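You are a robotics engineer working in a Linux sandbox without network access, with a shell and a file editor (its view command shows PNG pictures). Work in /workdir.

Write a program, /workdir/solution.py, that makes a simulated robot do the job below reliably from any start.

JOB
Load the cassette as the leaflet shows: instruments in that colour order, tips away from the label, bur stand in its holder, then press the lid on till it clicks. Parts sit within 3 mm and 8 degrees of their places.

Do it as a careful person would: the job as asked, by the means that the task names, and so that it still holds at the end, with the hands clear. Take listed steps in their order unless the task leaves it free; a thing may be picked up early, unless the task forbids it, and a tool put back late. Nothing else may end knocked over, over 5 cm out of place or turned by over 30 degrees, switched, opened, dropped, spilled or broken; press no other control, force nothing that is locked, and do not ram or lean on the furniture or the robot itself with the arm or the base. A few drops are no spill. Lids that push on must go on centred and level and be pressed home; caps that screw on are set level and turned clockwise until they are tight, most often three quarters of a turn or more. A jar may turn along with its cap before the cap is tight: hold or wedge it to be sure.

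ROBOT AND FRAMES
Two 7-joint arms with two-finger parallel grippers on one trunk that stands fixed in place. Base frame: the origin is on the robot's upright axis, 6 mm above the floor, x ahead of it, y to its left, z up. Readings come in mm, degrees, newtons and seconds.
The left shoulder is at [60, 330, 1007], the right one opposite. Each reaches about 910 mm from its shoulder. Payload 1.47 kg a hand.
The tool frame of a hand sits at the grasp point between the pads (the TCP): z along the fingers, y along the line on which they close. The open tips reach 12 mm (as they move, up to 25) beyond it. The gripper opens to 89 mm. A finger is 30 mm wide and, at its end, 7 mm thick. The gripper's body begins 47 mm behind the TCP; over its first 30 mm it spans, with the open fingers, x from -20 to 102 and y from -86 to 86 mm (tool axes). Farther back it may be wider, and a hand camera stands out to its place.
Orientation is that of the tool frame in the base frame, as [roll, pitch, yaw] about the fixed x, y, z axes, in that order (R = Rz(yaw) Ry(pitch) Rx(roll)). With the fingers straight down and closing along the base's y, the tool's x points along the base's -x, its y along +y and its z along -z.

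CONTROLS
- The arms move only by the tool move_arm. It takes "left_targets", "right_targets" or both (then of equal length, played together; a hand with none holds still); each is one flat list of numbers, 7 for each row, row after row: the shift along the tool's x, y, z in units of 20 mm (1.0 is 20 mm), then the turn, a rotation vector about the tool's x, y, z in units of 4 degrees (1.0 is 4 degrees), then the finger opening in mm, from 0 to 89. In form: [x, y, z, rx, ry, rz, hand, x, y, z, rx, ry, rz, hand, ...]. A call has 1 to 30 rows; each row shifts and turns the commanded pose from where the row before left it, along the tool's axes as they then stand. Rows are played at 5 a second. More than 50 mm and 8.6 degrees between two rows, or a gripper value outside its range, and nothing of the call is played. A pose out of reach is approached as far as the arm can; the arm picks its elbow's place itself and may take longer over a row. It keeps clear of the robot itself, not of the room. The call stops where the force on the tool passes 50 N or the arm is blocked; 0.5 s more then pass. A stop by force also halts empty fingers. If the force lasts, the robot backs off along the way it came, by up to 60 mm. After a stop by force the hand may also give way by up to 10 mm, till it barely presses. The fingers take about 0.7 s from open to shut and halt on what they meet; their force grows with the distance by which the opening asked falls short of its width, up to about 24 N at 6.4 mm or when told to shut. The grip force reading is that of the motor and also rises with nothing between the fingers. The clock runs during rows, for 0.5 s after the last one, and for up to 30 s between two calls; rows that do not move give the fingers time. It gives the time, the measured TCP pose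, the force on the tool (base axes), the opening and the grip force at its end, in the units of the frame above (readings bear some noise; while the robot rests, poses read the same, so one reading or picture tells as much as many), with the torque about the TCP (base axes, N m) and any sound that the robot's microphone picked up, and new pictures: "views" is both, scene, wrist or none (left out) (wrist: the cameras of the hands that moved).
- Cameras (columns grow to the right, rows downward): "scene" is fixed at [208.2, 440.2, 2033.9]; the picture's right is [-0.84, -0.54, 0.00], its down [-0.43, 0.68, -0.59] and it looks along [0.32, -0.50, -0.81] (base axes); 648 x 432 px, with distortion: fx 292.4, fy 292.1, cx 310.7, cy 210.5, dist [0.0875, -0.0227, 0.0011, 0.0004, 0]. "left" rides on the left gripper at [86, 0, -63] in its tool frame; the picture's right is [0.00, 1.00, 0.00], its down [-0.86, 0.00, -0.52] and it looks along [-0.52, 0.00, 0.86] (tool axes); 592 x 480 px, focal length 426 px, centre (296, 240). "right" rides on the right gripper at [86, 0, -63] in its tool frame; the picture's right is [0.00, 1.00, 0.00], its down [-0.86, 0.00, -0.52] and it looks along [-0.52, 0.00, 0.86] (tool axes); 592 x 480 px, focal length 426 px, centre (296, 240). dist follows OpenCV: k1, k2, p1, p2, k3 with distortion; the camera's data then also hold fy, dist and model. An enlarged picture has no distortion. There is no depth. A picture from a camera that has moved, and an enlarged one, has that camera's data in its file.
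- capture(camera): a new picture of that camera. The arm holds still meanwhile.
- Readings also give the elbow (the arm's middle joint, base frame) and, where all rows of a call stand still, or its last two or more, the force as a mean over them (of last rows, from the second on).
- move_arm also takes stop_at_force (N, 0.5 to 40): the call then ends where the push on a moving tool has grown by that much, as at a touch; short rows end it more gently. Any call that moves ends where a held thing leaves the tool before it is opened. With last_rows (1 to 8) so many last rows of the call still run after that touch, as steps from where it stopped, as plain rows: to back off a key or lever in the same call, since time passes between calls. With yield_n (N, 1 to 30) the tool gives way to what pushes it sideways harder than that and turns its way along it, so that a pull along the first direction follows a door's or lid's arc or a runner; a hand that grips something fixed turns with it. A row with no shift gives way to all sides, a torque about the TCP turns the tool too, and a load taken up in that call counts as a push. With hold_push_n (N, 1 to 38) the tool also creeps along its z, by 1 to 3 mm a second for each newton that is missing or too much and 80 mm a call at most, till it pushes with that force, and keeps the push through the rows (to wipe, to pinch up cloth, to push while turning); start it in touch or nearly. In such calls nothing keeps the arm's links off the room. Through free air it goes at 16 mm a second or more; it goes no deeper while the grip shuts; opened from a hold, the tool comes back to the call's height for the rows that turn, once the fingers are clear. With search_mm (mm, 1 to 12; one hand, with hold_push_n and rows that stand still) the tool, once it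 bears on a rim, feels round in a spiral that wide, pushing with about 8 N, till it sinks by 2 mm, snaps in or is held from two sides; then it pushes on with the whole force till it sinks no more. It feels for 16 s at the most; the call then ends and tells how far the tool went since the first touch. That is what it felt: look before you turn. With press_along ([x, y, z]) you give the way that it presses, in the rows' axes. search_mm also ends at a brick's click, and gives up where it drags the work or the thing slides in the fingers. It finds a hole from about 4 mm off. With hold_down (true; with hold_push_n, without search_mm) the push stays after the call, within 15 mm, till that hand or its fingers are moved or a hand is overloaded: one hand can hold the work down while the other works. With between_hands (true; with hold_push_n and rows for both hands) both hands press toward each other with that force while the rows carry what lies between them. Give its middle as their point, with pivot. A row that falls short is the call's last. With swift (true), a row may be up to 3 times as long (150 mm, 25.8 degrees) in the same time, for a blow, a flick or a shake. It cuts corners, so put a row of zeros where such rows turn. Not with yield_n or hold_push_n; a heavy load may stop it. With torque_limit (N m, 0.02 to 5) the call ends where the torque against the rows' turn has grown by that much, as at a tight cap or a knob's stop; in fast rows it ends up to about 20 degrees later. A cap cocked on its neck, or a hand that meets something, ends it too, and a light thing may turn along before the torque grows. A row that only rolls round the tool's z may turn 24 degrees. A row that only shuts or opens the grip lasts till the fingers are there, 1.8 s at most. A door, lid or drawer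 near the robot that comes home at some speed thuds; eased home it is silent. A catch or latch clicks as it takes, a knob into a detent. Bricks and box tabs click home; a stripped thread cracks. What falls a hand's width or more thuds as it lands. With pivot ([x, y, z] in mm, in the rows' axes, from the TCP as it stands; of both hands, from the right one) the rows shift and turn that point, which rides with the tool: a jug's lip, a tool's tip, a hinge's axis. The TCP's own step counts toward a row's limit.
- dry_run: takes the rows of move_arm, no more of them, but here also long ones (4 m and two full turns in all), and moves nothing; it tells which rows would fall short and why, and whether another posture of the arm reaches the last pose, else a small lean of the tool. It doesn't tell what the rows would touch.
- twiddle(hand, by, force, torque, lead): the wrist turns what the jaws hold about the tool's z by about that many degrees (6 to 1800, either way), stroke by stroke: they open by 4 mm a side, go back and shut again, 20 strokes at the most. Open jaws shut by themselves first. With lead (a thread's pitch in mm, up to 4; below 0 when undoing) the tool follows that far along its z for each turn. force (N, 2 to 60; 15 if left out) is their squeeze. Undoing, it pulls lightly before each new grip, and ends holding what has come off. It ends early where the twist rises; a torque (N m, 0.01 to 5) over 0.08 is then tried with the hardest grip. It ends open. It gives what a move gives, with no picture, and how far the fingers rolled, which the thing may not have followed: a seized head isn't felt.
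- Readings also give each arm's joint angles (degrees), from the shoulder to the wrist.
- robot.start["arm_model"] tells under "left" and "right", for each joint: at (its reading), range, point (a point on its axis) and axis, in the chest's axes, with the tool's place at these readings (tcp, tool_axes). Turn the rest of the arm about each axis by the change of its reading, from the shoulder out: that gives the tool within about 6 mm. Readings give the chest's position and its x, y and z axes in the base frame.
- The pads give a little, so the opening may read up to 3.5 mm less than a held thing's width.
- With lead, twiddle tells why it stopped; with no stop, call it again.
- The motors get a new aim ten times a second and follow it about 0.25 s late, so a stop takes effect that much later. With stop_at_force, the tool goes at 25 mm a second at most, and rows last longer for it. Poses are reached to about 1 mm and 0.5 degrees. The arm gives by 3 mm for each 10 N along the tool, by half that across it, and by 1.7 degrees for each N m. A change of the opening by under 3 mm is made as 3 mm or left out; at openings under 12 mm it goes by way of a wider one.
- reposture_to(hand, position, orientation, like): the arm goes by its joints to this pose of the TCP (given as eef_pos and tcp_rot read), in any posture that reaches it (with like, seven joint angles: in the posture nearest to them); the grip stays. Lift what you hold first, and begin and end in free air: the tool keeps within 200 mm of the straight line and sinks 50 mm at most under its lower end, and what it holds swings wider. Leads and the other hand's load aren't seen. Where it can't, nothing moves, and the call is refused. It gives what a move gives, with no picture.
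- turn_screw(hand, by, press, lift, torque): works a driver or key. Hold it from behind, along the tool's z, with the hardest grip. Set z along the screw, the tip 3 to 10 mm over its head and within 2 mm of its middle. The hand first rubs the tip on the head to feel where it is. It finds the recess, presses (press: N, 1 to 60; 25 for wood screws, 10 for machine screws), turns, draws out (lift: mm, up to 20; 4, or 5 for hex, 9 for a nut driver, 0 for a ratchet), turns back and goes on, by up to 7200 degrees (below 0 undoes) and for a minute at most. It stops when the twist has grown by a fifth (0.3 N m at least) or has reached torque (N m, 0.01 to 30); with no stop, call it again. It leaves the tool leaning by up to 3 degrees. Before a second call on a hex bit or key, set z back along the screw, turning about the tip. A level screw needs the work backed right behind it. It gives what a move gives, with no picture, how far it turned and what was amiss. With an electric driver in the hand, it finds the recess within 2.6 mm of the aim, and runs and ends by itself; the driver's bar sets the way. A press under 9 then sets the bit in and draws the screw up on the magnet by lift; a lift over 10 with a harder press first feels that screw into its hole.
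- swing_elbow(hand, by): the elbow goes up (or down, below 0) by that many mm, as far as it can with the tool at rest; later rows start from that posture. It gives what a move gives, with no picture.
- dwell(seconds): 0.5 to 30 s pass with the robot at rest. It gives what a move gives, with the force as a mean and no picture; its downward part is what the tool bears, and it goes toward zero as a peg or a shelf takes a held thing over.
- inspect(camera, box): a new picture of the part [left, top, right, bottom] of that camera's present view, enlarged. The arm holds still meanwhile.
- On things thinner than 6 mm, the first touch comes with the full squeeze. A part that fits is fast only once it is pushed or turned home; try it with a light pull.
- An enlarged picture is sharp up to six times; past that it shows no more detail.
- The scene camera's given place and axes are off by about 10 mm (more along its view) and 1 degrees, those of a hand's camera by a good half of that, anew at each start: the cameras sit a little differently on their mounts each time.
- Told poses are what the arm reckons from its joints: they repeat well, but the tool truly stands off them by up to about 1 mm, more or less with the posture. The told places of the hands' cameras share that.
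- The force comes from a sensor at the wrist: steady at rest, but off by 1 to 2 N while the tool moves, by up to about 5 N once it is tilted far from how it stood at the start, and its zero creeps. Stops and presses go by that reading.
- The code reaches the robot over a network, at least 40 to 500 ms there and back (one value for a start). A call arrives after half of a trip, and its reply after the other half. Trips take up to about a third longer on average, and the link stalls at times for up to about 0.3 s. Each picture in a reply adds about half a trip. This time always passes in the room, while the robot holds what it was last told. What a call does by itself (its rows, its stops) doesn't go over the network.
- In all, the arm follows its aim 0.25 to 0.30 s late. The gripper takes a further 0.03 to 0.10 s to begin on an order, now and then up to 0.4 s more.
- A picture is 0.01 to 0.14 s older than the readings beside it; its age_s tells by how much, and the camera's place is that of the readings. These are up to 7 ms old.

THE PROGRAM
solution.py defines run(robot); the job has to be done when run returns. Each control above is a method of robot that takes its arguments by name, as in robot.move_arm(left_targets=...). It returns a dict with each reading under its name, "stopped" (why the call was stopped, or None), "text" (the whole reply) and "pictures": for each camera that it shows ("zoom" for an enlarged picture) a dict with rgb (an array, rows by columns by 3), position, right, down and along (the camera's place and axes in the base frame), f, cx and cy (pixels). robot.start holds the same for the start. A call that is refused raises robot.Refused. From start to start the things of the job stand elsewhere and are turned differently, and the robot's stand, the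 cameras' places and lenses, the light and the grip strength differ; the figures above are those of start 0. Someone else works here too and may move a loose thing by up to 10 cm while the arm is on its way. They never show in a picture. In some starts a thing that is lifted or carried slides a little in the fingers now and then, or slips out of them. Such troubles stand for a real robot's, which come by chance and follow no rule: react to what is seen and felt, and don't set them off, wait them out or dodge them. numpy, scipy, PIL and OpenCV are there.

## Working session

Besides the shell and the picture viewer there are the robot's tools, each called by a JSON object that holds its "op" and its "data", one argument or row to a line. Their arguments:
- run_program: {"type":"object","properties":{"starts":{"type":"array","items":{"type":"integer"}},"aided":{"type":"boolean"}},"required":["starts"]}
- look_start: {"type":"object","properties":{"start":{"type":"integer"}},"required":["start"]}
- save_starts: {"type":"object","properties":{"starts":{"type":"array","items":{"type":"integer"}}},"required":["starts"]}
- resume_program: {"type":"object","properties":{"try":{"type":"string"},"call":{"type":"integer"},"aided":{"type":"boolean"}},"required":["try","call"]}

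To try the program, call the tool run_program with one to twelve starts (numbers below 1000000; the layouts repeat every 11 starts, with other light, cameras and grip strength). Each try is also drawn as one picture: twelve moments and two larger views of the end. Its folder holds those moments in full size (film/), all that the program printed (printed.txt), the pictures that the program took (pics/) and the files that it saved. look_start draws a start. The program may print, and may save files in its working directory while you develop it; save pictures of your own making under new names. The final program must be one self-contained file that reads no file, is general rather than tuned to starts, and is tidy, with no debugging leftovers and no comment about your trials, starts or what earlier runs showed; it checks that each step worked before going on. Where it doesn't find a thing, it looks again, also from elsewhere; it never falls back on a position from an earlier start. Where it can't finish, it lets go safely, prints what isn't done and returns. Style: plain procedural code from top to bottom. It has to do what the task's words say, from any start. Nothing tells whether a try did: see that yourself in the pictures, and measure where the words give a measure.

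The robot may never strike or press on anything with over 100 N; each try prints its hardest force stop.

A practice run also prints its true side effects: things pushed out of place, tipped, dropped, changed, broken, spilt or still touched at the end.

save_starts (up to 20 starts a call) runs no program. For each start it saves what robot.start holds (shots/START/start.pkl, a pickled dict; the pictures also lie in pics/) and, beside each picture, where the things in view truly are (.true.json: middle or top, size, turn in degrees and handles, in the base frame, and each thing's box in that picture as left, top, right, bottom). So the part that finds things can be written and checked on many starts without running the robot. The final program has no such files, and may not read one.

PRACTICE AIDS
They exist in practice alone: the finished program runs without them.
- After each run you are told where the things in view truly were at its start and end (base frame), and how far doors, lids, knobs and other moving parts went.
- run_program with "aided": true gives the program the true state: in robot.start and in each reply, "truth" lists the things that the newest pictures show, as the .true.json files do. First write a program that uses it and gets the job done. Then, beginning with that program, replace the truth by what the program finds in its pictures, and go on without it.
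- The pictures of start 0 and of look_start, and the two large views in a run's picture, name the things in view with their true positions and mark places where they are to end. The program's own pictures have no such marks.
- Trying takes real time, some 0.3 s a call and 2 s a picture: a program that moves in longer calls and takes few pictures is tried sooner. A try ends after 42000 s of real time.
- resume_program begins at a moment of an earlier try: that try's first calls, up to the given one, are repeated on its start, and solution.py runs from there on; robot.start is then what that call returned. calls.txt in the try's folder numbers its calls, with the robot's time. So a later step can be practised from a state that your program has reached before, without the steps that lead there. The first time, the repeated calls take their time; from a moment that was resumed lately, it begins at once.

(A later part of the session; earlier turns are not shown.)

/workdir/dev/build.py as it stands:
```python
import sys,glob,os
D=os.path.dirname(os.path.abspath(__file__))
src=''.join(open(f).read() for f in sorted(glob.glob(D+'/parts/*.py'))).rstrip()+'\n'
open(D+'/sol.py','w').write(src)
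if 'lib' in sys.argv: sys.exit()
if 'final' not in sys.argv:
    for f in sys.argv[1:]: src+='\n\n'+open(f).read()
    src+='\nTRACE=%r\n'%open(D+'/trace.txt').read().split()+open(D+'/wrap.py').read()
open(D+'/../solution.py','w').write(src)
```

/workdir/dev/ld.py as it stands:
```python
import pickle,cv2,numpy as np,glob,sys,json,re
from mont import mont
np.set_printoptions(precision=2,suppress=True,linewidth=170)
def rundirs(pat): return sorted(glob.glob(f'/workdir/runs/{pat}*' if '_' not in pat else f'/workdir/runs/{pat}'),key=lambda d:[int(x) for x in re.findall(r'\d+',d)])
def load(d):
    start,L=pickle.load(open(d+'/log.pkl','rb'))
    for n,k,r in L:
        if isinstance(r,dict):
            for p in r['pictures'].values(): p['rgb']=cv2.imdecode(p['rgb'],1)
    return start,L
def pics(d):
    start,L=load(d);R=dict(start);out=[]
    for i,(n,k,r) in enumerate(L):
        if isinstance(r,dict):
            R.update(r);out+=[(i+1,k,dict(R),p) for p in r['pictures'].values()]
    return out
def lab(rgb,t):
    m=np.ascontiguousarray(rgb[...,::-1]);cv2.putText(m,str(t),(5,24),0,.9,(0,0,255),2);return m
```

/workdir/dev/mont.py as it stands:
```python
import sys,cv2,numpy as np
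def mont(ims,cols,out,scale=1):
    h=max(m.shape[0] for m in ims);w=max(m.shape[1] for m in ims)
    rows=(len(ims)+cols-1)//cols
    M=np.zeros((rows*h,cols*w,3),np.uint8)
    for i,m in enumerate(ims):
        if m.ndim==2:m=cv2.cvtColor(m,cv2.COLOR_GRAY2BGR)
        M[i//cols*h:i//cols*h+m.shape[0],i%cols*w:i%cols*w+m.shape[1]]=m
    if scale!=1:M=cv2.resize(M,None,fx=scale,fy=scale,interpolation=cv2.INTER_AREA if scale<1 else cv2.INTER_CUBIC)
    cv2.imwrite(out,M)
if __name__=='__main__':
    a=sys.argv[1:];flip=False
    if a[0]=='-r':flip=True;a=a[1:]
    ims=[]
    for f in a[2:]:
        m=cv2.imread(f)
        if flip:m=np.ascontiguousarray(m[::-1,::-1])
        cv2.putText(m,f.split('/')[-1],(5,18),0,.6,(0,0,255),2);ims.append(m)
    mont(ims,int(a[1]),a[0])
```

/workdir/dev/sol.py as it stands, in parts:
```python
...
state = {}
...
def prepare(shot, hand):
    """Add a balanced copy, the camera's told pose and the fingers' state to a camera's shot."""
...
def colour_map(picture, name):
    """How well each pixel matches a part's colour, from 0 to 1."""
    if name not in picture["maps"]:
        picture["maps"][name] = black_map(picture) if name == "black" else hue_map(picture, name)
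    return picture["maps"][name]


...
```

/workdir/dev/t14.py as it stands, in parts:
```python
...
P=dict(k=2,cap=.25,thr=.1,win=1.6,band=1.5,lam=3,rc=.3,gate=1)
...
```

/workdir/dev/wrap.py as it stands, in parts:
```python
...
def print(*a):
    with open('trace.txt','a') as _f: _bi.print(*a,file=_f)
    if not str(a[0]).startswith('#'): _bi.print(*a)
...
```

```bash
cd /workdir/dev && cat parts/70_handle.py parts/80_job.py; cat t41.py; cat mkblack.py; cat t13.py; cat t16.py
```

```text
# ---------------------------------------------------------------- picking up and putting down

def holding(hand, grasp):
    return abs(reading(hand, "finger_gap") - grasp["width"]) < 4


def withdraw(hand):
    """Draw the fingers back along their length, then up."""
    back = state["aim"][hand] @ twist(z=-18)
    lift = max(10, table_height() + 60 - lowest_point(back, state["gap"][hand]))
    move(hand, (back, 5), (within_reach(hand, twist(z=lift) @ back), 20))


def raised(name, hand, pose, hold):
    """The tool pose that holds a thing above a pose, high enough to be carried."""
    own = body(name, pose)
    lowest = min((own[:, 2] - own[:, 3]).min(), lowest_point(pose @ hold, 12) + 3)
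    lift = max(table_height() + CARRY_HEIGHT - lowest, 20)
    return within_reach(hand, twist(z=lift) @ pose @ hold, 3)


def pick_up(name, hand, grasp):
    """Grip a thing and lift it. Returns the tool's pose in its frame, or None if it isn't held."""
    origin = state["where"][name]
    pose = origin @ grasp["pose"]
    above = within_reach(hand, twist(z=22) @ pose @ twist(z=-22), 2)
    arrived = travel(hand, above, grasp["gap"])
    if arrived:
        arrived = not (move(hand, (pose @ twist(z=-22), 5), (pose @ twist(z=-14), 4),
                            stop_at_force=4)["stopped"]
                       or move(hand, (pose, 2.5), stop_at_force=4)["stopped"]) and is_at(hand, pose)
    if arrived:
        set_gap(hand, 0, rows=4)
    if not (arrived and holding(hand, grasp)):
        state["failed"].append((hand, pose))
        set_gap(hand, grasp["gap"])
        withdraw(hand)
        return None
    # The pads centre the thing between them; any other error of the tool stays in the hold.
    error = inv(pose) @ tool(hand)
    hold = grasp["pose"] @ twist(error[0, 3], 0, error[2, 3], ry=turn_of(error)[1])
    move(hand, (twist(z=12) @ pose, 3), (raised(name, hand, origin, hold), 10))
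    return hold if holding(hand, grasp) else None


def lower(name, hand, target, hold):
    """Lower a held thing until it bears, feeling round for a tight seat. Tells whether it sits."""
    shifts, force, tolerance = [twist()], 3, 9
    if name not in INSTRUMENTS and over_cassette(target[:3, 3]):
        shifts += [twist(*1.5 * direction(angle)) for angle in (90, 270, 0, 180, 45, 135, 225, 315)]
        shifts += [twist(rz=-1.2), twist(rz=1.2)]
        force, tolerance = 6, 2.5
    for shift in shifts:
        pose = target @ shift @ hold
        if not move(hand, (twist(z=13 if name == "lid" else 9) @ pose, 4), stop_at_force=4)["stopped"]:
            move(hand, (twist(z=-force) @ pose, 0.9), stop_at_force=force)
        height = tool(hand)[2, 3] - pose[2, 3]
        if reading(hand, "finger_gap") < 6 or not -4.5 < height < 14:
            break
        if height < tolerance:
            return True
    return False


def let_go(name, hand, grasp, hold):
    state["where"][name] = tool(hand) @ inv(hold)
    set_gap(hand, min(grasp["gap"], grasp["width"] + (4.5 if name in INSTRUMENTS else 7)), rows=4)
    withdraw(hand)


def follow_cassette(hand):
    """Find the cassette from higher up, with a thing in the hand. How far it has moved, or None."""
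    here, before = state["aim"][hand], middle_of("cassette")
    for distance in (300, 400):
        travel(hand, viewpoint(hand, here, before, distance), step=CARRY_STEP)
        picture = look(hand)
        if track_cassette(picture):
            return 0
        seen = detect_plate("cassette", picture, [before[2]])
        if seen:
            set_cassette(seen[0])
            return norm(middle_of("cassette") - before)
    return None


def deliver(name, hand, grasp, hold, target):
    """Carry the held thing to a target and lower it there. Tells whether it sits."""
    in_cassette, local = over_cassette(target[:3, 3]), inv(state["where"]["cassette"]) @ target
    moved = None
    for _ in range(4):
        arrived = travel(hand, raised(name, hand, target, hold), step=CARRY_STEP)
        if not (arrived and holding(hand, grasp)):
            break
        if name == "lid" or not in_cassette:
            return lower(name, hand, target, hold)
        if track_cassette(look(hand)) or moved == 0:
            return lower(name, hand, state["where"]["cassette"] @ local, hold)
        moved = follow_cassette(hand)
        target = state["where"]["cassette"] @ local
        if moved is None or slack(hand, target @ hold) < 1:
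            break
    return False


def roll_clear(name):
    """Roll a fallen instrument away from what it lies against. False if there is no way to."""
    stroke = name in INSTRUMENTS and middle_of(name)[2] < table_height() + 16 and plan_stroke(name)
    if not stroke:
        return False
    hand, start, shift = stroke
    if (travel(hand, within_reach(hand, twist(z=40) @ start), 0)
            and not move(hand, (twist(z=15) @ start, 5), (twist(z=5) @ start, 4), stop_at_force=4)["stopped"]
            and move(hand, (twist(z=-4) @ start, 0.6), stop_at_force=3)["stopped"]):
        pressed = twist(z=-1.3) @ state["aim"][hand]
        move(hand, (pressed, 0.5), (shift @ pressed, 1), stop_at_force=12)
    withdraw(hand)
    return True


def draw_cassette_nearer():
    """Hook the near wall of a cassette that stands far out and pull. Tells whether it came."""
    cassette = state["where"]["cassette"]
    hand = nearer_hand(cassette[:3, 3])
    to_robot = -cassette[0, :2]
    distances = np.subtract(WALL[1], 12) / (abs(to_robot) + 1e-6)
    spot = [*distances.min() * to_robot, WALL[2] - 7 + fingertip(0)]
    pose = min((cassette @ tool_pose(spot, heading - 90 * distances.argmin()) for heading in (90, 270)),
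               key=lambda one: abs(wrist_angle(hand, one)))
    if cassette[0, 3] < 700 or slack(hand, pose) < 4 or not travel(hand, twist(z=40) @ pose, 0):
        return False
    if not move(hand, (pose, 4), stop_at_force=4)["stopped"]:
        move(hand, (twist(-48) @ pose, 3), stop_at_force=15)
        move(hand, (twist(3) @ state["aim"][hand], 2))
    withdraw(hand)
    review_cassette()
    return middle_of("cassette")[0] < cassette[0, 3] - 10


def transfer(name, hand, grasp, target):
    """Move a thing to a target; if it finds no seat there, put it back. False if it was lost."""
    origin = state["where"][name]
    hold = pick_up(name, hand, grasp)
    if hold is None:
        return False
    if name == "lid":  # it goes back to where it lay first, which uncovers the cassette
        first = state.setdefault("lid_place", origin)
        places = np.array([origin, first, first @ twist(rz=180)])
        origin = places[np.argmin(reach_costs(hand, places @ hold) + [100, 0, 0])]
    if deliver(name, hand, grasp, hold, target):
        let_go(name, hand, grasp, hold)
        return True
    if holding(hand, grasp):
        state["failed"].append((hand, origin @ grasp["pose"]))
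        move(hand, (raised(name, hand, tool(hand) @ inv(hold), hold), 10))
        travel(hand, raised(name, hand, origin, hold), step=CARRY_STEP)
    if not holding(hand, grasp):
        state["where"][name] = tool(hand) @ inv(hold)
        withdraw(hand)
        return False
    move(hand, (twist(z=8) @ origin @ hold, 4), (twist(z=-3) @ origin @ hold, 1), stop_at_force=4)
    let_go(name, hand, grasp, hold)
    review_cassette(skip=name)
    return True


# ---------------------------------------------------------------- the job

def misplacement(name):
    """How far a thing is from its seat, in mm; two degrees count as one mm.

    Its height counts for less, since that is seen least well and the seat decides it.
    """
    error = inv(goal_of(name)) @ state["where"][name]
    if name in INSTRUMENTS:
        angle, weights = np.degrees(np.arccos(np.clip(error[1, 1], -1, 1))), [0.7, 1, 0.35]
    else:
        angle = min(norm(turn_of(error @ twist(rz=turn))) for turn in (0, 180))
        weights = [0.7, 1, 0.6]
    return max(norm(error[:3, 3] * weights), angle / 2)


def put_in_place(name, waiting=()):
    """Move a thing until it is seen to sit in its place."""
    looks = []
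    for attempt in range(20):
        if looks and misplacement(name) < (3 if name == "lid" else min(1.5 + attempt / 12, 2.5)):
            break
        if name == "lid":
            load_parts(state["order"] + ["stand"])
        blockers = [other for other in in_the_way(name, goal_of(name)) if other not in waiting]
        if blockers and not over_cassette(middle_of(name), 15):
            put_in_place(blockers[0], (*waiting, name))
            looks = []
        step = plan(name)
        if step:
            hand, grasp, target = step
            pose = state["where"][name] @ grasp["pose"]
        elif looks and misplacement(name) < 2.9:
            break
        elif looks and not (roll_clear(name) or draw_cassette_nearer()):
            raise RuntimeError(f"{title(name)} cannot be gripped where it lies")
        else:
            hand = nearer_hand(middle_of(name))
            pose = tool_pose(middle_of(name), bearing(middle_of(name) - SHOULDER[hand]), 30)
            looks = []
        # A thing is gripped right after a look, if possible from where the hand will come down.
        if len(looks) > 2 or looks and looks[-1][0] == hand and is_near(looks[-1][1], pose):
            looks = []
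            if not transfer(name, hand, grasp, target):
                state["stand_upright"] &= name != "stand"
                find(name)
                if over_cassette(middle_of(name), 60):
                    review_cassette(skip=name)
                continue
            if misplacement(name) > 10:
                state["rested"].append(name)
            pose = state["where"][name] @ grasp["pose"]
        if examine(name, hand, pose):
            looks.append((hand, pose))
            note_notch(name)
        else:
            looks = []
            state["stand_upright"] &= name != "stand" or not state["decoys"]
            state["decoys"].append(middle_of(name))
            find(name)
    else:
        raise RuntimeError(f"{title(name)} does not come to sit in its place")
    state.update(failed=[], rested=[], decoys=[])


def is_near(pose, other):
    difference = inv(pose) @ other
    return norm(difference[:3, 3]) < 75 and norm(turn_of(difference)) < 40


def note_notch(name):
    """Keep the place of an instrument that lies in the board's rack, as a rest for later."""
    if name in INSTRUMENTS and name not in state["notches"]:
        pose = state["where"][name]
        local = inv(state["board"]) @ pose
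        lined_up = abs(local[1, 1]) > 0.998 and abs(local[1, 3]) < 6 and abs(local[0, 3]) < 125
        if lined_up and abs(local[2, 3] - BOARD_SEAT_HEIGHT) < 3:
            state["notches"][name] = twist(*pose[:3, 3], rz=bearing(pose[:, 0]))
            state["board"] = state["board"] @ twist(y=local[1, 3] / len(state["notches"]))


def review_cassette(skip=None):
    """Measure the cassette and the parts in it anew, from a view of the whole of it."""
    if over_cassette(middle_of("lid"), 60):
        return
    hand = nearer_hand(middle_of("cassette"))
    for _ in range(2):
        cassette = state["where"]["cassette"]
        views = [viewpoint(hand, cassette @ tool_pose([0, 0, 0], heading, 20), cassette[:3, 3], 280)
                 for heading in (90, 270)]
        travel(hand, min(views, key=lambda view: abs(wrist_angle(hand, view))), OPEN)
        picture = look(hand)
        if track_cassette(picture):
            break
        find_cassette()
    for name in INSTRUMENTS + ["stand"]:
        if name != skip and over_cassette(middle_of(name)):
            pose, share = fit_part(name, [picture], state["where"][name],
                                   np.array([5, 5, 0.02, 0.01, 0.01, 5]), (8, 6, 4))
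            if is_convincing(name, share):
                state["where"][name] = settled(name, pose)
            else:
                find(name)


def load_parts(names):
    """Put parts in their places, until a look at the whole cassette shows them all there."""
    for tolerance in (2.5, 1.8, 2.1, 2.5, 2.9):
        astray = [name for name in names if misplacement(name) > tolerance]
        if not astray:
            return
        for name in astray:
            put_in_place(name)
        review_cassette()
    raise RuntimeError("the parts do not stay in their places")


def press_lid():
    """Press on the lid's handle with shut fingers. Tells whether it was heard to click."""
    top = state["where"]["lid"] @ twist(z=18)
    hand = nearer_hand(top[:3, 3])
    outward = bearing(top[:3, 3] - SHOULDER[hand])
    for lean in range(0, 30, 2):
        pose = tool_pose(top[:3, 3], outward, lean) @ twist(15 * (lean > 0), 0, -fingertip(0))
        if slack(hand, pose) > 10:
            break
    travel(hand, within_reach(hand, twist(z=30) @ pose), 0)
    move(hand, (twist(z=5) @ pose, 5), (twist(z=-3) @ pose, 1), stop_at_force=4)
    if abs(tool(hand)[2, 3] - pose[2, 3]) < 4:
        for force in (14, 24, 32, 38, 38):
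            # The arm bends sideways as it presses, so the tool gives way to that.
            eased = twist(*0.08 * reading(hand, "ft_force")[:2]) @ state["aim"][hand]
            move(hand, *[(eased, 5)] * 10, hold_push_n=force, press_along=(-pose[2, :3]).tolist())
            if state["clicked"]:
                break
        else:
            move(hand, *[(twist(z=-2) @ state["aim"][hand], 0.5)] * 4)
    state["aim"][hand] = tool(hand)
    travel(hand, within_reach(hand, twist(z=50) @ pose))
    return state["clicked"]


def prepare_job():
    for hand in SIDE:
        unfold(hand)
    find_cassette()
    for hand in SIDE:
        calibrate(hand)
    state["order"] = read_leaflet()
    survey()


def do_job():
    prepare_job()
    load_parts(state["order"])
    state["to_do"].remove("loading the instruments")
    load_parts(state["order"] + ["stand"])
    state["to_do"].remove("loading the bur stand")
    for _ in range(3):
        state["clicked"] = False
        put_in_place("lid")
        if press_lid():
            return
    raise RuntimeError("the lid does not click")


def clear_hand(hand):
    """Set down whatever the hand still holds, and take the hand out of the way."""
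    width = float(reading(hand, "finger_gap"))
    if state["gap"][hand] == 0 and width > 5:
        drop = lowest_point(tool(hand), width) - table_height()
        move(hand, (twist(z=-drop) @ state["aim"][hand], 2), stop_at_force=4)
        set_gap(hand, min(width + 10, OPEN))
        withdraw(hand)
    park(hand)


def run(robot):
    state.clear()
    state.update(robot=robot, reading=dict(robot.start), where={}, notches={}, failed=[], rested=[],
                 to_do=["loading the instruments", "loading the bur stand", "closing the lid"],
                 decoys=[], stand_upright=True, clicked=False, gap={hand: OPEN for hand in SIDE},
                 mount={hand: np.eye(4) for hand in SIDE},
                 grasps={"instrument": instrument_grasps(), "lid": lid_grasps(),
                         "stand": stand_grasps() + fallen_stand_grasps()})
    state["aim"] = {hand: tool(hand) for hand in SIDE}
    try:
        do_job()
        print("The cassette is loaded and its lid has clicked home.")
    except (RuntimeError, robot.Refused) as trouble:
        print(f"Stopped: {trouble}. Not done: {', '.join(state['to_do'])}.")
    for hand in SIDE:
        try:
            clear_hand(hand)
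        except (RuntimeError, robot.Refused) as trouble:
            print(f"The {hand} hand is not clear: {trouble}.")
from tl import *
import glob
Z=[]
for d in sorted(glob.glob('/workdir/runs/0*')):
    try: st,L=pickle.load(open(d+'/log.pkl','rb'))
    except Exception: continue
    R=dict(st)
    for i,(n,k,r) in enumerate(L[:110]):
        if isinstance(r,dict): R.update(r)
        if n=='inspect':
            p=dict(r['pictures']['zoom']);p['rgb']=cv2.imdecode(p['rgb'],1);Z.append((d[-11:],i+1,k['camera'],p,{a:b for a,b in R.items() if a not in('pictures','truth')}))
pickle.dump(Z,open('/tmp/zooms.pkl','wb'));print(len(Z))
ims=[]
for d,i,h,p,R in Z:
    if d=='026_start40':
        state['reading']=R;P=prepare(p,h);print(i,[(n,round(float(cv2.blur(colour_map(P,n),(5,40)).max()),2)) for n in INSTRUMENTS])
        col=dict(black=(255,255,255),blue=(0,0,255),green=(0,255,0),orange=(255,128,0),pink=(255,150,200),purple=(150,0,255),red=(255,0,0),yellow=(255,255,0))
        ims.append([lab(p['rgb'],str(i)),np.clip(sum(colour_map(P,n)[...,None]*np.array(col[n]) for n in INSTRUMENTS),0,255).astype('u1')])
mont([a for a,b in ims[:3]]+[b for a,b in ims[:3]],3,'/tmp/a.png',.65)
"collect pictures with the true black pose"
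from tl import *
out=[]
for d in sum([rundirs(a) for a in sys.argv[1:]],[]):
    start,L=pickle.load(open(d+'/log.pkl','rb'));S=pickle.load(open(d+'/state.pkl','rb'));R=dict(start);T={}
    kind={}
    for l in open(d+'/trace.txt'):
        w=l.split()
        if len(w)>2 and w[1] in('examine','sight','review_cassette'): kind.setdefault(int(w[0][1:]),[]).append((w[1],w[2]))
    prev=None
    for i,(n,k,r) in enumerate(L):
        if not isinstance(r,dict): continue
        R.update(r);now={short(t['name']):t for t in r.get('truth') or []};T.update(now)
        if n!='capture' or k['camera']=='scene': continue
        h=k['camera']
        e=dict(run=d.split('/')[-1],call=i+1,k=k,R={a:R[a] for a in(h+'_eef_pos',h+'_tcp_rot',h+'_finger_gap')},p=r['pictures'][h],T=dict(T),now=set(now),mount=S['mount'],C=S['where']['cassette'],kind=kind.get(i+1,[]))
        out.append(e)
pickle.dump(out,open('/tmp/allpics.pkl','wb'));print(len(out))
from bl import *
rng=np.random.default_rng(0)
D=[];seen=set()
for a,b in PAIRS:
    T,s=tpose(b);pp=[get(a),get(b)]
    t=b['T']['black']
    if not inview(pp[1],T) or not inview(pp[0],T) or (not s and (t['tilt']!=90 or b['run'][:3]=='015')): continue
    if norm(apply(inv(camera(pp[1])),T[:3,3]))>240: continue
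    key=(b['run'],tuple(t['centre']),tuple(np.round(pp[1]['tool'][:3,3]/10)))
    if key in seen: continue
    seen.add(key)
    if s:
        if not track_cassette(pp[1]): continue
        C=state['where']['cassette'];c=b['T']['cassette'];l=apply(inv(twist(*c['centre'],rz=bearing(C[:,0]))),t['centre']);T=C@twist(67,l[1]+.5,13.8)
    D.append((b['run'],b['call'],s,pp,T,dict(state['where']),b['mount']))
SP=np.array([20,20,20,20,.01,20])
def test(k=4,amp=3,verbose=True):
    rng=np.random.default_rng(0);E=[]
    for run,c,s,pp,T,W,M in D:
        state['where']=W;state['mount']=M;es=[]
        for i in range(k):
            pose,sh=sol.fit_part('black',pp,T@twist(*rng.uniform(-1,1,6)*[amp,amp,amp,1,0,2]*(i>0)),SP)
            es.append(np.r_[show(inv(T)@pose)[[0,1,2,4,5]],sh,s])
        es=np.array(es);E+=list(es)
        if verbose and s: print(run,c,es[0,:6],'spread',np.ptp(es[:,:3],axis=0).max().round(1),es[:,5].min().round(2))
    E=np.array(E)
    for s in(0,1):
        B=E[E[:,6]==s];print(s,len(B),'med',np.median(B[:,:6],0),'p95',np.percentile(abs(B[:,:5]),95,0),'share',np.percentile(B[:,5],[0,10]))
if __name__=='__main__': test()
def hard(k=5):
    rng=np.random.default_rng(1);bad=[];E=[]
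    for run,c,s,pp,T,W,M in D:
        if not s: continue
        state['where']=W;state['mount']=M
        for i in range(k):
            d=rng.uniform(-1,1,6)*[4,4,5,1,0,3]
            pose,sh=sol.fit_part('black',pp,T@twist(*d),SP);e=show(inv(T)@pose)
            if norm(e[:3])>4.5: bad.append((run[1:3]+run[9:],c,round(float(sh),2)))
            else: E.append(np.r_[e[[0,1,2,4,5]],sh])
    B=np.array(E);print(len(bad),set(bad),'med',np.median(B,0),'p95',np.percentile(abs(B[:,:5]),95,0),'share',np.percentile(B[:,5],[0,10]))
if __name__=='__main__': hard()
from bl import *
def overviews(maxn=5):
    seen=set();out=[];cnt={}
    for e in ALL:
        if 'black' not in e['T'] or 'cassette' not in e['T'] or not any(k[0]=='sight' for k in e['kind']): continue
        if e['p']['position'][2]<1100: continue
        t=e['T']['black'];key=(e['run'],tuple(t['centre']),tuple(np.round(np.array(e['p']['position'])/60)))
        if key in seen: continue
        seen.add(key);p=get(e);T,s=tpose(e);vis='black' in e['now'] and inview(p,T) and inview(p,T@twist(rz=180))
        kk=(e['run'],vis,over_cassette(T[:3,3]));cnt[kk]=cnt.get(kk,0)+1
        if cnt[kk]<=(maxn*2 if kk[2] else maxn if not vis else 2): out.append((e,vis,kk[2]))
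    return out
if __name__=='__main__':
  R={}
  for e,vis,inc in overviews(3):
    p=get(e);sc,pose=sight('black',p);ok=pose is not None and norm(pose[:2,3]-e['T']['black']['centre'][:2])<12
    near=pose is not None and norm(end_for_end(pose)[:2,3]-e['T']['black']['centre'][:2])<12
    R.setdefault((vis,inc and vis,'ok' if ok else 'rev' if near else 'wrong'),[]).append((round(float(sc),2),e['run'][1:3]+e['run'][9:],e['call']))
  for k in sorted(R): v=sorted(R[k]);print(k,len(v),v[:5] if k[2]=='ok' else v[::-1][:7],'med',v[len(v)//2][0])
```

```bash
cd /workdir/dev && cat tl.py bl.py && ls ../runs | tail -20 && ls /tmp/*.pkl && python3 build.py lib && python3 t41.py
```

```text
import subprocess,sys,time
subprocess.run([sys.executable,'/workdir/dev/build.py','lib'])
from ld import *
from sol import *
import sol
state['mount']={h:np.eye(4) for h in SIDE};state.update(decoys=[],failed=[],rested=[],where={})
def show(T): return np.r_[T[:3,3],Rotation.from_matrix(T[:3,:3]).as_euler('yxz',degrees=True)]
def prep(k,r,p):
    state['reading']=r;return prepare(p,k['camera'])
def truths(d):
    start,L=load(d);T={}
    for r in [start]+[r for n,k,r in L]:
        if isinstance(r,dict):
            for t in r.get('truth') or []: T[short(t['name'])]=t
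    return T
def short(n): return {'open':'cassette','cassette':'lid','gold':'stand','white':'board','filling':'leaflet'}.get(n.split()[0],'tray' if 'lid board' in n else n.split()[0])
def old(run):
    out=[]
    for l in pickle.load(open(f'/workdir/runs/{run}_start2/log.pkl','rb')):
        h=l['hand'];state['reading']={h+'_eef_pos':l['pose'][0],h+'_tcp_rot':Rotation.from_matrix(l['pose'][1]).as_euler('xyz',degrees=True),h+'_finger_gap':l['gap']}
        out.append(dict(prepare(l['pic'],h),tag=l['tag'],truth={short(t['name']):t for t in l['truth'] or []}))
    state['mount']={'left':twist(2.09,-2.77,-.35,-.37,-.4,-1.16),'right':twist(.5,1.9,1.4,-.14,.19,-.65)}
    return out
def rect(pic,T,w,h,s=2,img=None):
    u,v=np.meshgrid(np.arange(-w,w,1/s),np.arange(h,-h,-1/s));uv=project(pic,T,np.dstack([u,v,0*u])).astype('f4')
    return cv2.remap(pic['rgb'] if img is None else img,uv,None,cv2.INTER_CUBIC)
def dots(m,uv,c=(0,255,0),s=1,r=1):
    for p in np.reshape(uv,(-1,2)):
        if np.isfinite(p).all() and abs(p).max()<5000: cv2.circle(m,tuple(np.round(((p+.5)*s-.5)*16).astype(int).tolist()),16*r,c,-1,cv2.LINE_AA,4)
    return m
from tl import *
ALL=pickle.load(open('/tmp/allpics.pkl','rb'))
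def get(e):
    state['mount']=e['mount'];c=e['T']['cassette'];C=e['C']
    if norm(C[:2,3]-c['centre'][:2])>3: C=twist(*c['centre'][:2],C[2,3],rz=c['yaw'])
    state['where']={'cassette':C}
    return prep(e['k'],e['R'],dict(e['p'],rgb=cv2.imdecode(e['p']['rgb'],1)))
def tpose(e,n='black'):
    t=e['T'][n];c=e['T']['cassette'];C=twist(*c['centre'],rz=c['yaw']);l=apply(inv(C),t['centre'])
    seated=abs(l[0]-67)<2.5 and abs(l[1])<5 and abs(l[2]-2)<2.1
    return twist(*t['centre'],rz=c['yaw'] if seated else t['yaw'])@twist(y=.5),seated
PAIRS=[(ALL[i-1],e) for i,e in enumerate(ALL) if ('examine','black') in e['kind']]
def inview(p,T):
    px=project(p,T,[[0,-80,0],[0,30,0]]);return (sample(unhidden(p),px,0)>.5).all()
020_start7
021_start30
021_start31
021_start32
021_start33
022_start30
023_start30
024_start34
024_start35
024_start36
024_start37
024_start38
024_start39
025_start34
026_start34
026_start35
026_start38
026_start40
026_start41
026_start42
/tmp/D.pkl
/tmp/allpics.pkl
/tmp/cala.pkl
/tmp/calb.pkl
/tmp/exa.pkl
/tmp/exb.pkl
/tmp/lay.pkl
/tmp/zooms.pkl
43
39 [('black', 0.27), ('blue', 1.0), ('green', 1.0), ('orange', 0.99), ('pink', 0.96), ('purple', 0.97), ('red', 0.97), ('yellow', 1.0)]
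42 [('black', 0.29), ('blue', 0.99), ('green', 1.0), ('orange', 1.0), ('pink', 1.0), ('purple', 1.0), ('red', 1.0), ('yellow', 1.0)]
46 [('black', 0.35), ('blue', 1.0), ('green', 1.0), ('orange', 1.0), ('pink', 1.0), ('purple', 1.0), ('red', 1.0), ('yellow', 1.0)]
56 [('black', 0.33), ('blue', 1.0), ('green', 1.0), ('orange', 1.0), ('pink', 0.99), ('purple', 0.99), ('red', 0.99), ('yellow', 1.0)]
62 [('black', 0.44), ('blue', 1.0), ('green', 1.0), ('orange', 1.0), ('pink', 1.0), ('purple', 1.0), ('red', 1.0), ('yellow', 1.0)]
```

View /tmp/a.png

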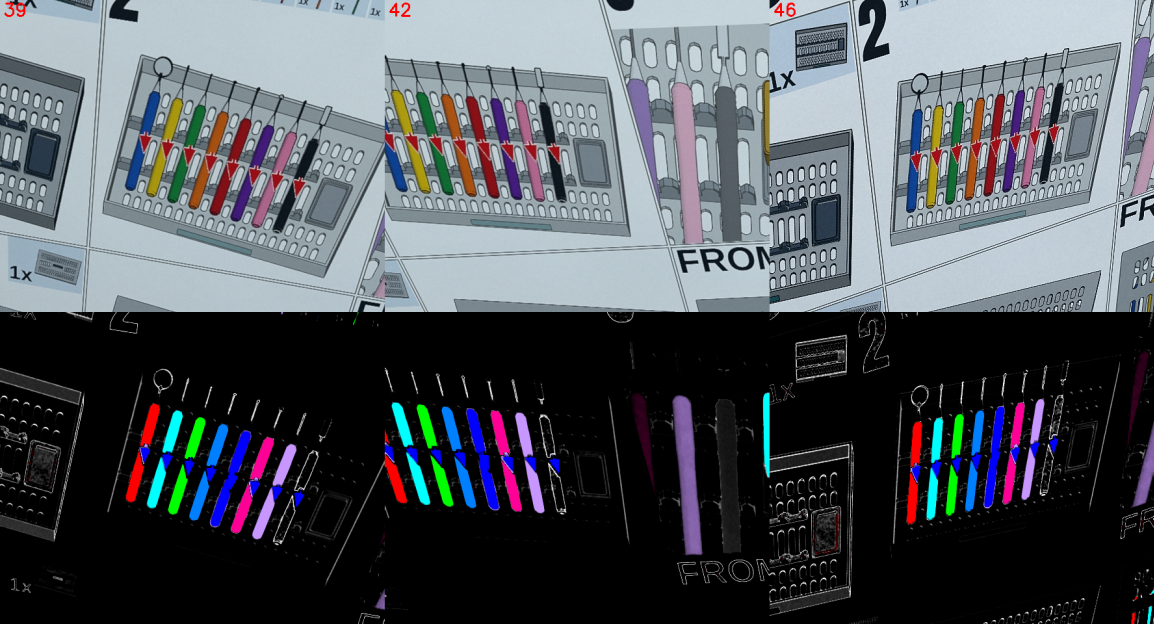

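```bash
cd /workdir/dev && cat > t42.py <<'E'
from tl import *
Z=pickle.load(open('/tmp/zooms.pkl','rb'))
for d,i,h,p,R in Z:
    state['reading']=R;P=prepare(p,h)
    c=[]
    for n in('purple','pink'):
        m=cv2.blur(colour_map(P,n),(9,61))*cv2.GaussianBlur(colour_map(P,'orange'),(0,0),60);_,_,_,xy=cv2.minMaxLoc(m);c.append(np.array(xy))
    x,y=c[1];sub=P['balanced'][max(y-20,0):y+20,x+15:x+55].reshape(-1,3);raw=p['rgb'][max(y-20,0):y+20,x+15:x+55].reshape(-1,3)
    k=np.argsort(sub.sum(1))[:200]
    px=p['rgb'].reshape(-1,3);w=np.median(px[px.sum(1,dtype=int)>np.percentile(px.sum(1,dtype=int),80)],0)
    print(d,i,h,'bal',np.median(sub[k],0).round(),'raw',np.median(raw[k],0),'white',w)
E
python3 t42.py
```

```text
/009_start3 39 right bal [188.  18.  23.] raw [190.  18.  22.] white [236. 237. 233.]
/011_start0 40 left bal [ 8. 11. 11.] raw [ 8. 11. 10.] white [179. 179. 167.]
/011_start2 40 left bal [16. 16. 13.] raw [16. 16. 11.] white [204. 203. 186.]
/013_start0 40 left bal [ 8. 11. 11.] raw [ 8. 11. 10.] white [179. 179. 167.]
/013_start4 39 right bal [21. 21. 27.] raw [22. 20. 25.] white [255. 247. 237.]
/015_start5 39 right bal [166.  19.  20.] raw [169.  18.  19.] white [212. 213. 206.]
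/015_start8 41 left bal [11. 14. 15.] raw [11. 13. 14.] white [190. 186. 175.]
/016_start1 40 left bal [14. 13. 16.] raw [14. 13. 15.] white [195. 188. 182.]
016_start10 39 right bal [167.  20.  19.] raw [178.  19.  16.] white [229. 218. 200.]
/016_start2 37 left bal [14. 14. 11.] raw [14. 14. 10.] white [198. 197. 180.]
/016_start3 39 right bal [189.  19.  23.] raw [191.  19.  22.] white [238. 239. 235.]
/016_start6 40 left bal [17. 18. 22.] raw [17. 18. 22.] white [217. 214. 209.]
/016_start7 36 right bal [16. 17. 17.] raw [17. 16. 16.] white [215. 208. 196.]
/016_start8 35 left bal [13. 15. 17.] raw [13. 15. 16.] white [204. 200. 188.]
/016_start9 39 right bal [19. 21. 22.] raw [19. 20. 21.] white [215. 214. 208.]
/017_start1 40 left bal [13. 13. 16.] raw [14. 13. 15.] white [196. 188. 183.]
017_start17 40 left bal [19. 21. 23.] raw [19. 21. 22.] white [231. 230. 220.]
/017_start2 40 left bal [16. 16. 13.] raw [16.  16.  11.5] white [206. 205. 187.]
017_start22 40 left bal [15. 20. 25.] raw [14. 21. 25.] white [205. 214. 213.]
017_start26 39 right bal [21. 21. 23.] raw [21. 21. 22.] white [240. 242. 231.]
/017_start7 39 right bal [17. 17. 18.] raw [17. 17. 17.] white [217. 211. 198.]
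018_start22 40 left bal [14. 20. 25.] raw [14. 21. 25.] white [204. 213. 211.]
/018_start7 39 right bal [17. 18. 19.] raw [17. 17. 18.] white [218. 211. 198.]
021_start30 41 left bal [16. 17. 14.] raw [16. 17. 13.] white [194. 204. 194.]
021_start31 39 right bal [15. 17. 16.] raw [15. 17. 15.] white [214. 209. 192.]
021_start32 39 right bal [13. 14. 18.] raw [12. 13. 16.] white [188. 194. 191.]
021_start33 41 left bal [14. 14. 13.] raw [14. 14. 12.] white [185. 187. 178.]
024_start34 37 left bal [16. 18. 17.] raw [17. 18. 16.] white [213. 208. 191.]
024_start35 40 left bal [12. 12. 16.] raw [12. 12. 15.] white [190. 184. 178.]
024_start36 36 right bal [174.  18.  18.] raw [184.  17.  17.] white [229. 220. 210.]
024_start37 39 right bal [16. 17. 18.] raw [16. 17. 18.] white [204. 203. 195.]
024_start38 36 right bal [170.  16.  19.] raw [179.  15.  17.] white [224. 214. 205.]
024_start39 40 left bal [17. 15. 12.] raw [18. 16. 11.] white [205. 195. 175.]
026_start34 40 left bal [17. 19. 19.] raw [18. 19. 18.] white [222. 217. 199.]
026_start35 40 left bal [12. 12. 16.] raw [12. 12. 15.] white [189. 183. 177.]
026_start38 39 right bal [172.  18.  21.] raw [183.   17.   19.5] white [236. 226. 216.]
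026_start40 39 right bal [13. 20. 27.] raw [12. 20. 28.] white [189. 204. 211.]
026_start40 42 right bal [13. 21. 27.] raw [12. 20. 28.] white [195. 210. 217.]
026_start40 46 left bal [13. 21. 28.] raw [12. 21. 30.] white [202. 215. 223.]
026_start40 56 right bal [14. 21. 29.] raw [13. 21. 30.] white [194. 208. 216.]
026_start40 62 left bal [16. 23. 31.] raw [15. 23. 33.] white [206. 219. 228.]
026_start41 42 left bal [18. 17. 17.] raw [19. 17. 15.] white [222. 210. 197.]
026_start42 39 right bal [13. 14. 13.] raw [13. 14. 13.] white [199. 193. 178.]
```

{"op": "save_starts", "data": {
  "starts": [40,43,44,45,46,47,48,49,50,51,52,53,54,55,56,57,58,59,60,61]
}}

```text
shots/40: start.pkl, pics/000_scene.true.json, pics/000_right.true.json, pics/000_left.true.json
shots/43: start.pkl, pics/000_scene.true.json, pics/000_right.true.json, pics/000_left.true.json
shots/44: start.pkl, pics/000_scene.true.json, pics/000_right.true.json, pics/000_left.true.json
shots/45: start.pkl, pics/000_scene.true.json, pics/000_right.true.json, pics/000_left.true.json
shots/46: start.pkl, pics/000_scene.true.json, pics/000_right.true.json, pics/000_left.true.json
shots/47: start.pkl, pics/000_scene.true.json, pics/000_right.true.json, pics/000_left.true.json
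shots/48: start.pkl, pics/000_scene.true.json, pics/000_right.true.json, pics/000_left.true.json
shots/49: start.pkl, pics/000_scene.true.json, pics/000_right.true.json, pics/000_left.true.json
shots/50: start.pkl, pics/000_scene.true.json, pics/000_right.true.json, pics/000_left.true.json
shots/51: start.pkl, pics/000_scene.true.json, pics/000_right.true.json, pics/000_left.true.json
shots/52: start.pkl, pics/000_scene.true.json, pics/000_right.true.json, pics/000_left.true.json
shots/53: start.pkl, pics/000_scene.true.json, pics/000_right.true.json, pics/000_left.true.json
shots/54: start.pkl, pics/000_scene.true.json, pics/000_right.true.json, pics/000_left.true.json
shots/55: start.pkl, pics/000_scene.true.json, pics/000_right.true.json, pics/000_left.true.json
shots/56: start.pkl, pics/000_scene.true.json, pics/000_right.true.json, pics/000_left.true.json
shots/57: start.pkl, pics/000_scene.true.json, pics/000_right.true.json, pics/000_left.true.json
shots/58: start.pkl, pics/000_scene.true.json, pics/000_right.true.json, pics/000_left.true.json
shots/59: start.pkl, pics/000_scene.true.json, pics/000_right.true.json, pics/000_left.true.json
shots/60: start.pkl, pics/000_scene.true.json, pics/000_right.true.json, pics/000_left.true.json
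shots/61: start.pkl, pics/000_scene.true.json, pics/000_right.true.json, pics/000_left.true.json
```

```bash
cd /workdir && ls shots shots/40 shots/40/pics && python3 -c "
import json;d=json.load(open('shots/40/pics/000_right.true.json'));print(str(d)[:900])"; cat dev/ld.py
```

```text
shots:
0
1
10
11
12
13
14
15
16
17
18
19
2
3
4
40
43
44
45
46
47
48
49
5
50
51
52
53
54
55
56
57
58
59
6
60
61
7
8
9

shots/40:
pics
start.pkl

shots/40/pics:
000_left.json
000_left.png
000_left.true.json
000_right.json
000_right.png
000_right.true.json
000_scene.json
000_scene.png
000_scene.true.json
{'time_s': 0.0, 'things': [{'name': 'open instrument cassette', 'centre': [729.0, -64.0, 755.0], 'size': [270.0, 190.0, 34.0], 'yaw': -78.0, 'tilt': 0, 'foot_top_z': [738.0, 772.0]}, {'name': 'blue mouth mirror', 'centre': [719.0, -351.0, 757.0], 'size': [20.0, 14.0, 167.0], 'yaw': 175.0, 'tilt': 90, 'foot_top_z': [750.0, 764.0]}, {'name': 'yellow dental probe', 'centre': [627.0, -342.0, 757.0], 'size': [12.0, 13.0, 167.0], 'yaw': -5.0, 'tilt': 90, 'foot_top_z': [750.0, 764.0]}, {'name': 'green gum probe', 'centre': [781.0, -356.0, 757.0], 'size': [12.0, 13.0, 167.0], 'yaw': 175.0, 'tilt': 90, 'foot_top_z': [750.0, 764.0]}, {'name': 'orange spoon excavator', 'centre': [565.0, -336.0, 758.0], 'size': [12.0, 12.0, 165.0], 'yaw': 175.0, 'tilt': 90, 'foot_top_z': [752.0, 764.0], 'box': [577, 401, 592, 414]}, {'name': 'red filling plugger', 'centre': [658.0, -347.0, 758.0], 'size': [12.0, 12.
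import pickle,cv2,numpy as np,glob,sys,json,re
from mont import mont
np.set_printoptions(precision=2,suppress=True,linewidth=170)
def rundirs(pat): return sorted(glob.glob(f'/workdir/runs/{pat}*' if '_' not in pat else f'/workdir/runs/{pat}'),key=lambda d:[int(x) for x in re.findall(r'\d+',d)])
def load(d):
    start,L=pickle.load(open(d+'/log.pkl','rb'))
    for n,k,r in L:
        if isinstance(r,dict):
            for p in r['pictures'].values(): p['rgb']=cv2.imdecode(p['rgb'],1)
    return start,L
def pics(d):
    start,L=load(d);R=dict(start);out=[]
    for i,(n,k,r) in enumerate(L):
        if isinstance(r,dict):
            R.update(r);out+=[(i+1,k,dict(R),p) for p in r['pictures'].values()]
    return out
def lab(rgb,t):
    m=np.ascontiguousarray(rgb[...,::-1]);cv2.putText(m,str(t),(5,24),0,.9,(0,0,255),2);return m
```

{"op": "save_starts", "data": {
  "starts": [62,63,64,65,66,67,68,69,70,71,72,73,74,75,76,77,78,79,80,81]
}}

```text
shots/62: start.pkl, pics/000_scene.true.json, pics/000_right.true.json, pics/000_left.true.json
shots/63: start.pkl, pics/000_scene.true.json, pics/000_right.true.json, pics/000_left.true.json
shots/64: start.pkl, pics/000_scene.true.json, pics/000_right.true.json, pics/000_left.true.json
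shots/65: start.pkl, pics/000_scene.true.json, pics/000_right.true.json, pics/000_left.true.json
shots/66: start.pkl, pics/000_scene.true.json, pics/000_right.true.json, pics/000_left.true.json
shots/67: start.pkl, pics/000_scene.true.json, pics/000_right.true.json, pics/000_left.true.json
shots/68: start.pkl, pics/000_scene.true.json, pics/000_right.true.json, pics/000_left.true.json
shots/69: start.pkl, pics/000_scene.true.json, pics/000_right.true.json, pics/000_left.true.json
shots/70: start.pkl, pics/000_scene.true.json, pics/000_right.true.json, pics/000_left.true.json
shots/71: start.pkl, pics/000_scene.true.json, pics/000_right.true.json, pics/000_left.true.json
shots/72: start.pkl, pics/000_scene.true.json, pics/000_right.true.json, pics/000_left.true.json
shots/73: start.pkl, pics/000_scene.true.json, pics/000_right.true.json, pics/000_left.true.json
shots/74: start.pkl, pics/000_scene.true.json, pics/000_right.true.json, pics/000_left.true.json
shots/75: start.pkl, pics/000_scene.true.json, pics/000_right.true.json, pics/000_left.true.json
shots/76: start.pkl, pics/000_scene.true.json, pics/000_right.true.json, pics/000_left.true.json
shots/77: start.pkl, pics/000_scene.true.json, pics/000_right.true.json, pics/000_left.true.json
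shots/78: start.pkl, pics/000_scene.true.json, pics/000_right.true.json, pics/000_left.true.json
shots/79: start.pkl, pics/000_scene.true.json, pics/000_right.true.json, pics/000_left.true.json
shots/80: start.pkl, pics/000_scene.true.json, pics/000_right.true.json, pics/000_left.true.json
shots/81: start.pkl, pics/000_scene.true.json, pics/000_right.true.json, pics/000_left.true.json
```

{"op": "save_starts", "data": {
  "starts": [82,83,84,85,86,87,88,89,90,91,92,93,94,95,96,97,98,99,22,20]
}}

```text
shots/82: start.pkl, pics/000_scene.true.json, pics/000_right.true.json, pics/000_left.true.json
shots/83: start.pkl, pics/000_scene.true.json, pics/000_right.true.json, pics/000_left.true.json
shots/84: start.pkl, pics/000_scene.true.json, pics/000_right.true.json, pics/000_left.true.json
shots/85: start.pkl, pics/000_scene.true.json, pics/000_right.true.json, pics/000_left.true.json
shots/86: start.pkl, pics/000_scene.true.json, pics/000_right.true.json, pics/000_left.true.json
shots/87: start.pkl, pics/000_scene.true.json, pics/000_right.true.json, pics/000_left.true.json
shots/88: start.pkl, pics/000_scene.true.json, pics/000_right.true.json, pics/000_left.true.json
shots/89: start.pkl, pics/000_scene.true.json, pics/000_right.true.json, pics/000_left.true.json
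shots/90: start.pkl, pics/000_scene.true.json, pics/000_right.true.json, pics/000_left.true.json
shots/91: start.pkl, pics/000_scene.true.json, pics/000_right.true.json, pics/000_left.true.json
shots/92: start.pkl, pics/000_scene.true.json, pics/000_right.true.json, pics/000_left.true.json
shots/93: start.pkl, pics/000_scene.true.json, pics/000_right.true.json, pics/000_left.true.json
shots/94: start.pkl, pics/000_scene.true.json, pics/000_right.true.json, pics/000_left.true.json
shots/95: start.pkl, pics/000_scene.true.json, pics/000_right.true.json, pics/000_left.true.json
shots/96: start.pkl, pics/000_scene.true.json, pics/000_right.true.json, pics/000_left.true.json
shots/97: start.pkl, pics/000_scene.true.json, pics/000_right.true.json, pics/000_left.true.json
shots/98: start.pkl, pics/000_scene.true.json, pics/000_right.true.json, pics/000_left.true.json
shots/99: start.pkl, pics/000_scene.true.json, pics/000_right.true.json, pics/000_left.true.json
shots/22: start.pkl, pics/000_scene.true.json, pics/000_right.true.json, pics/000_left.true.json
shots/20: start.pkl, pics/000_scene.true.json, pics/000_right.true.json, pics/000_left.true.json
```

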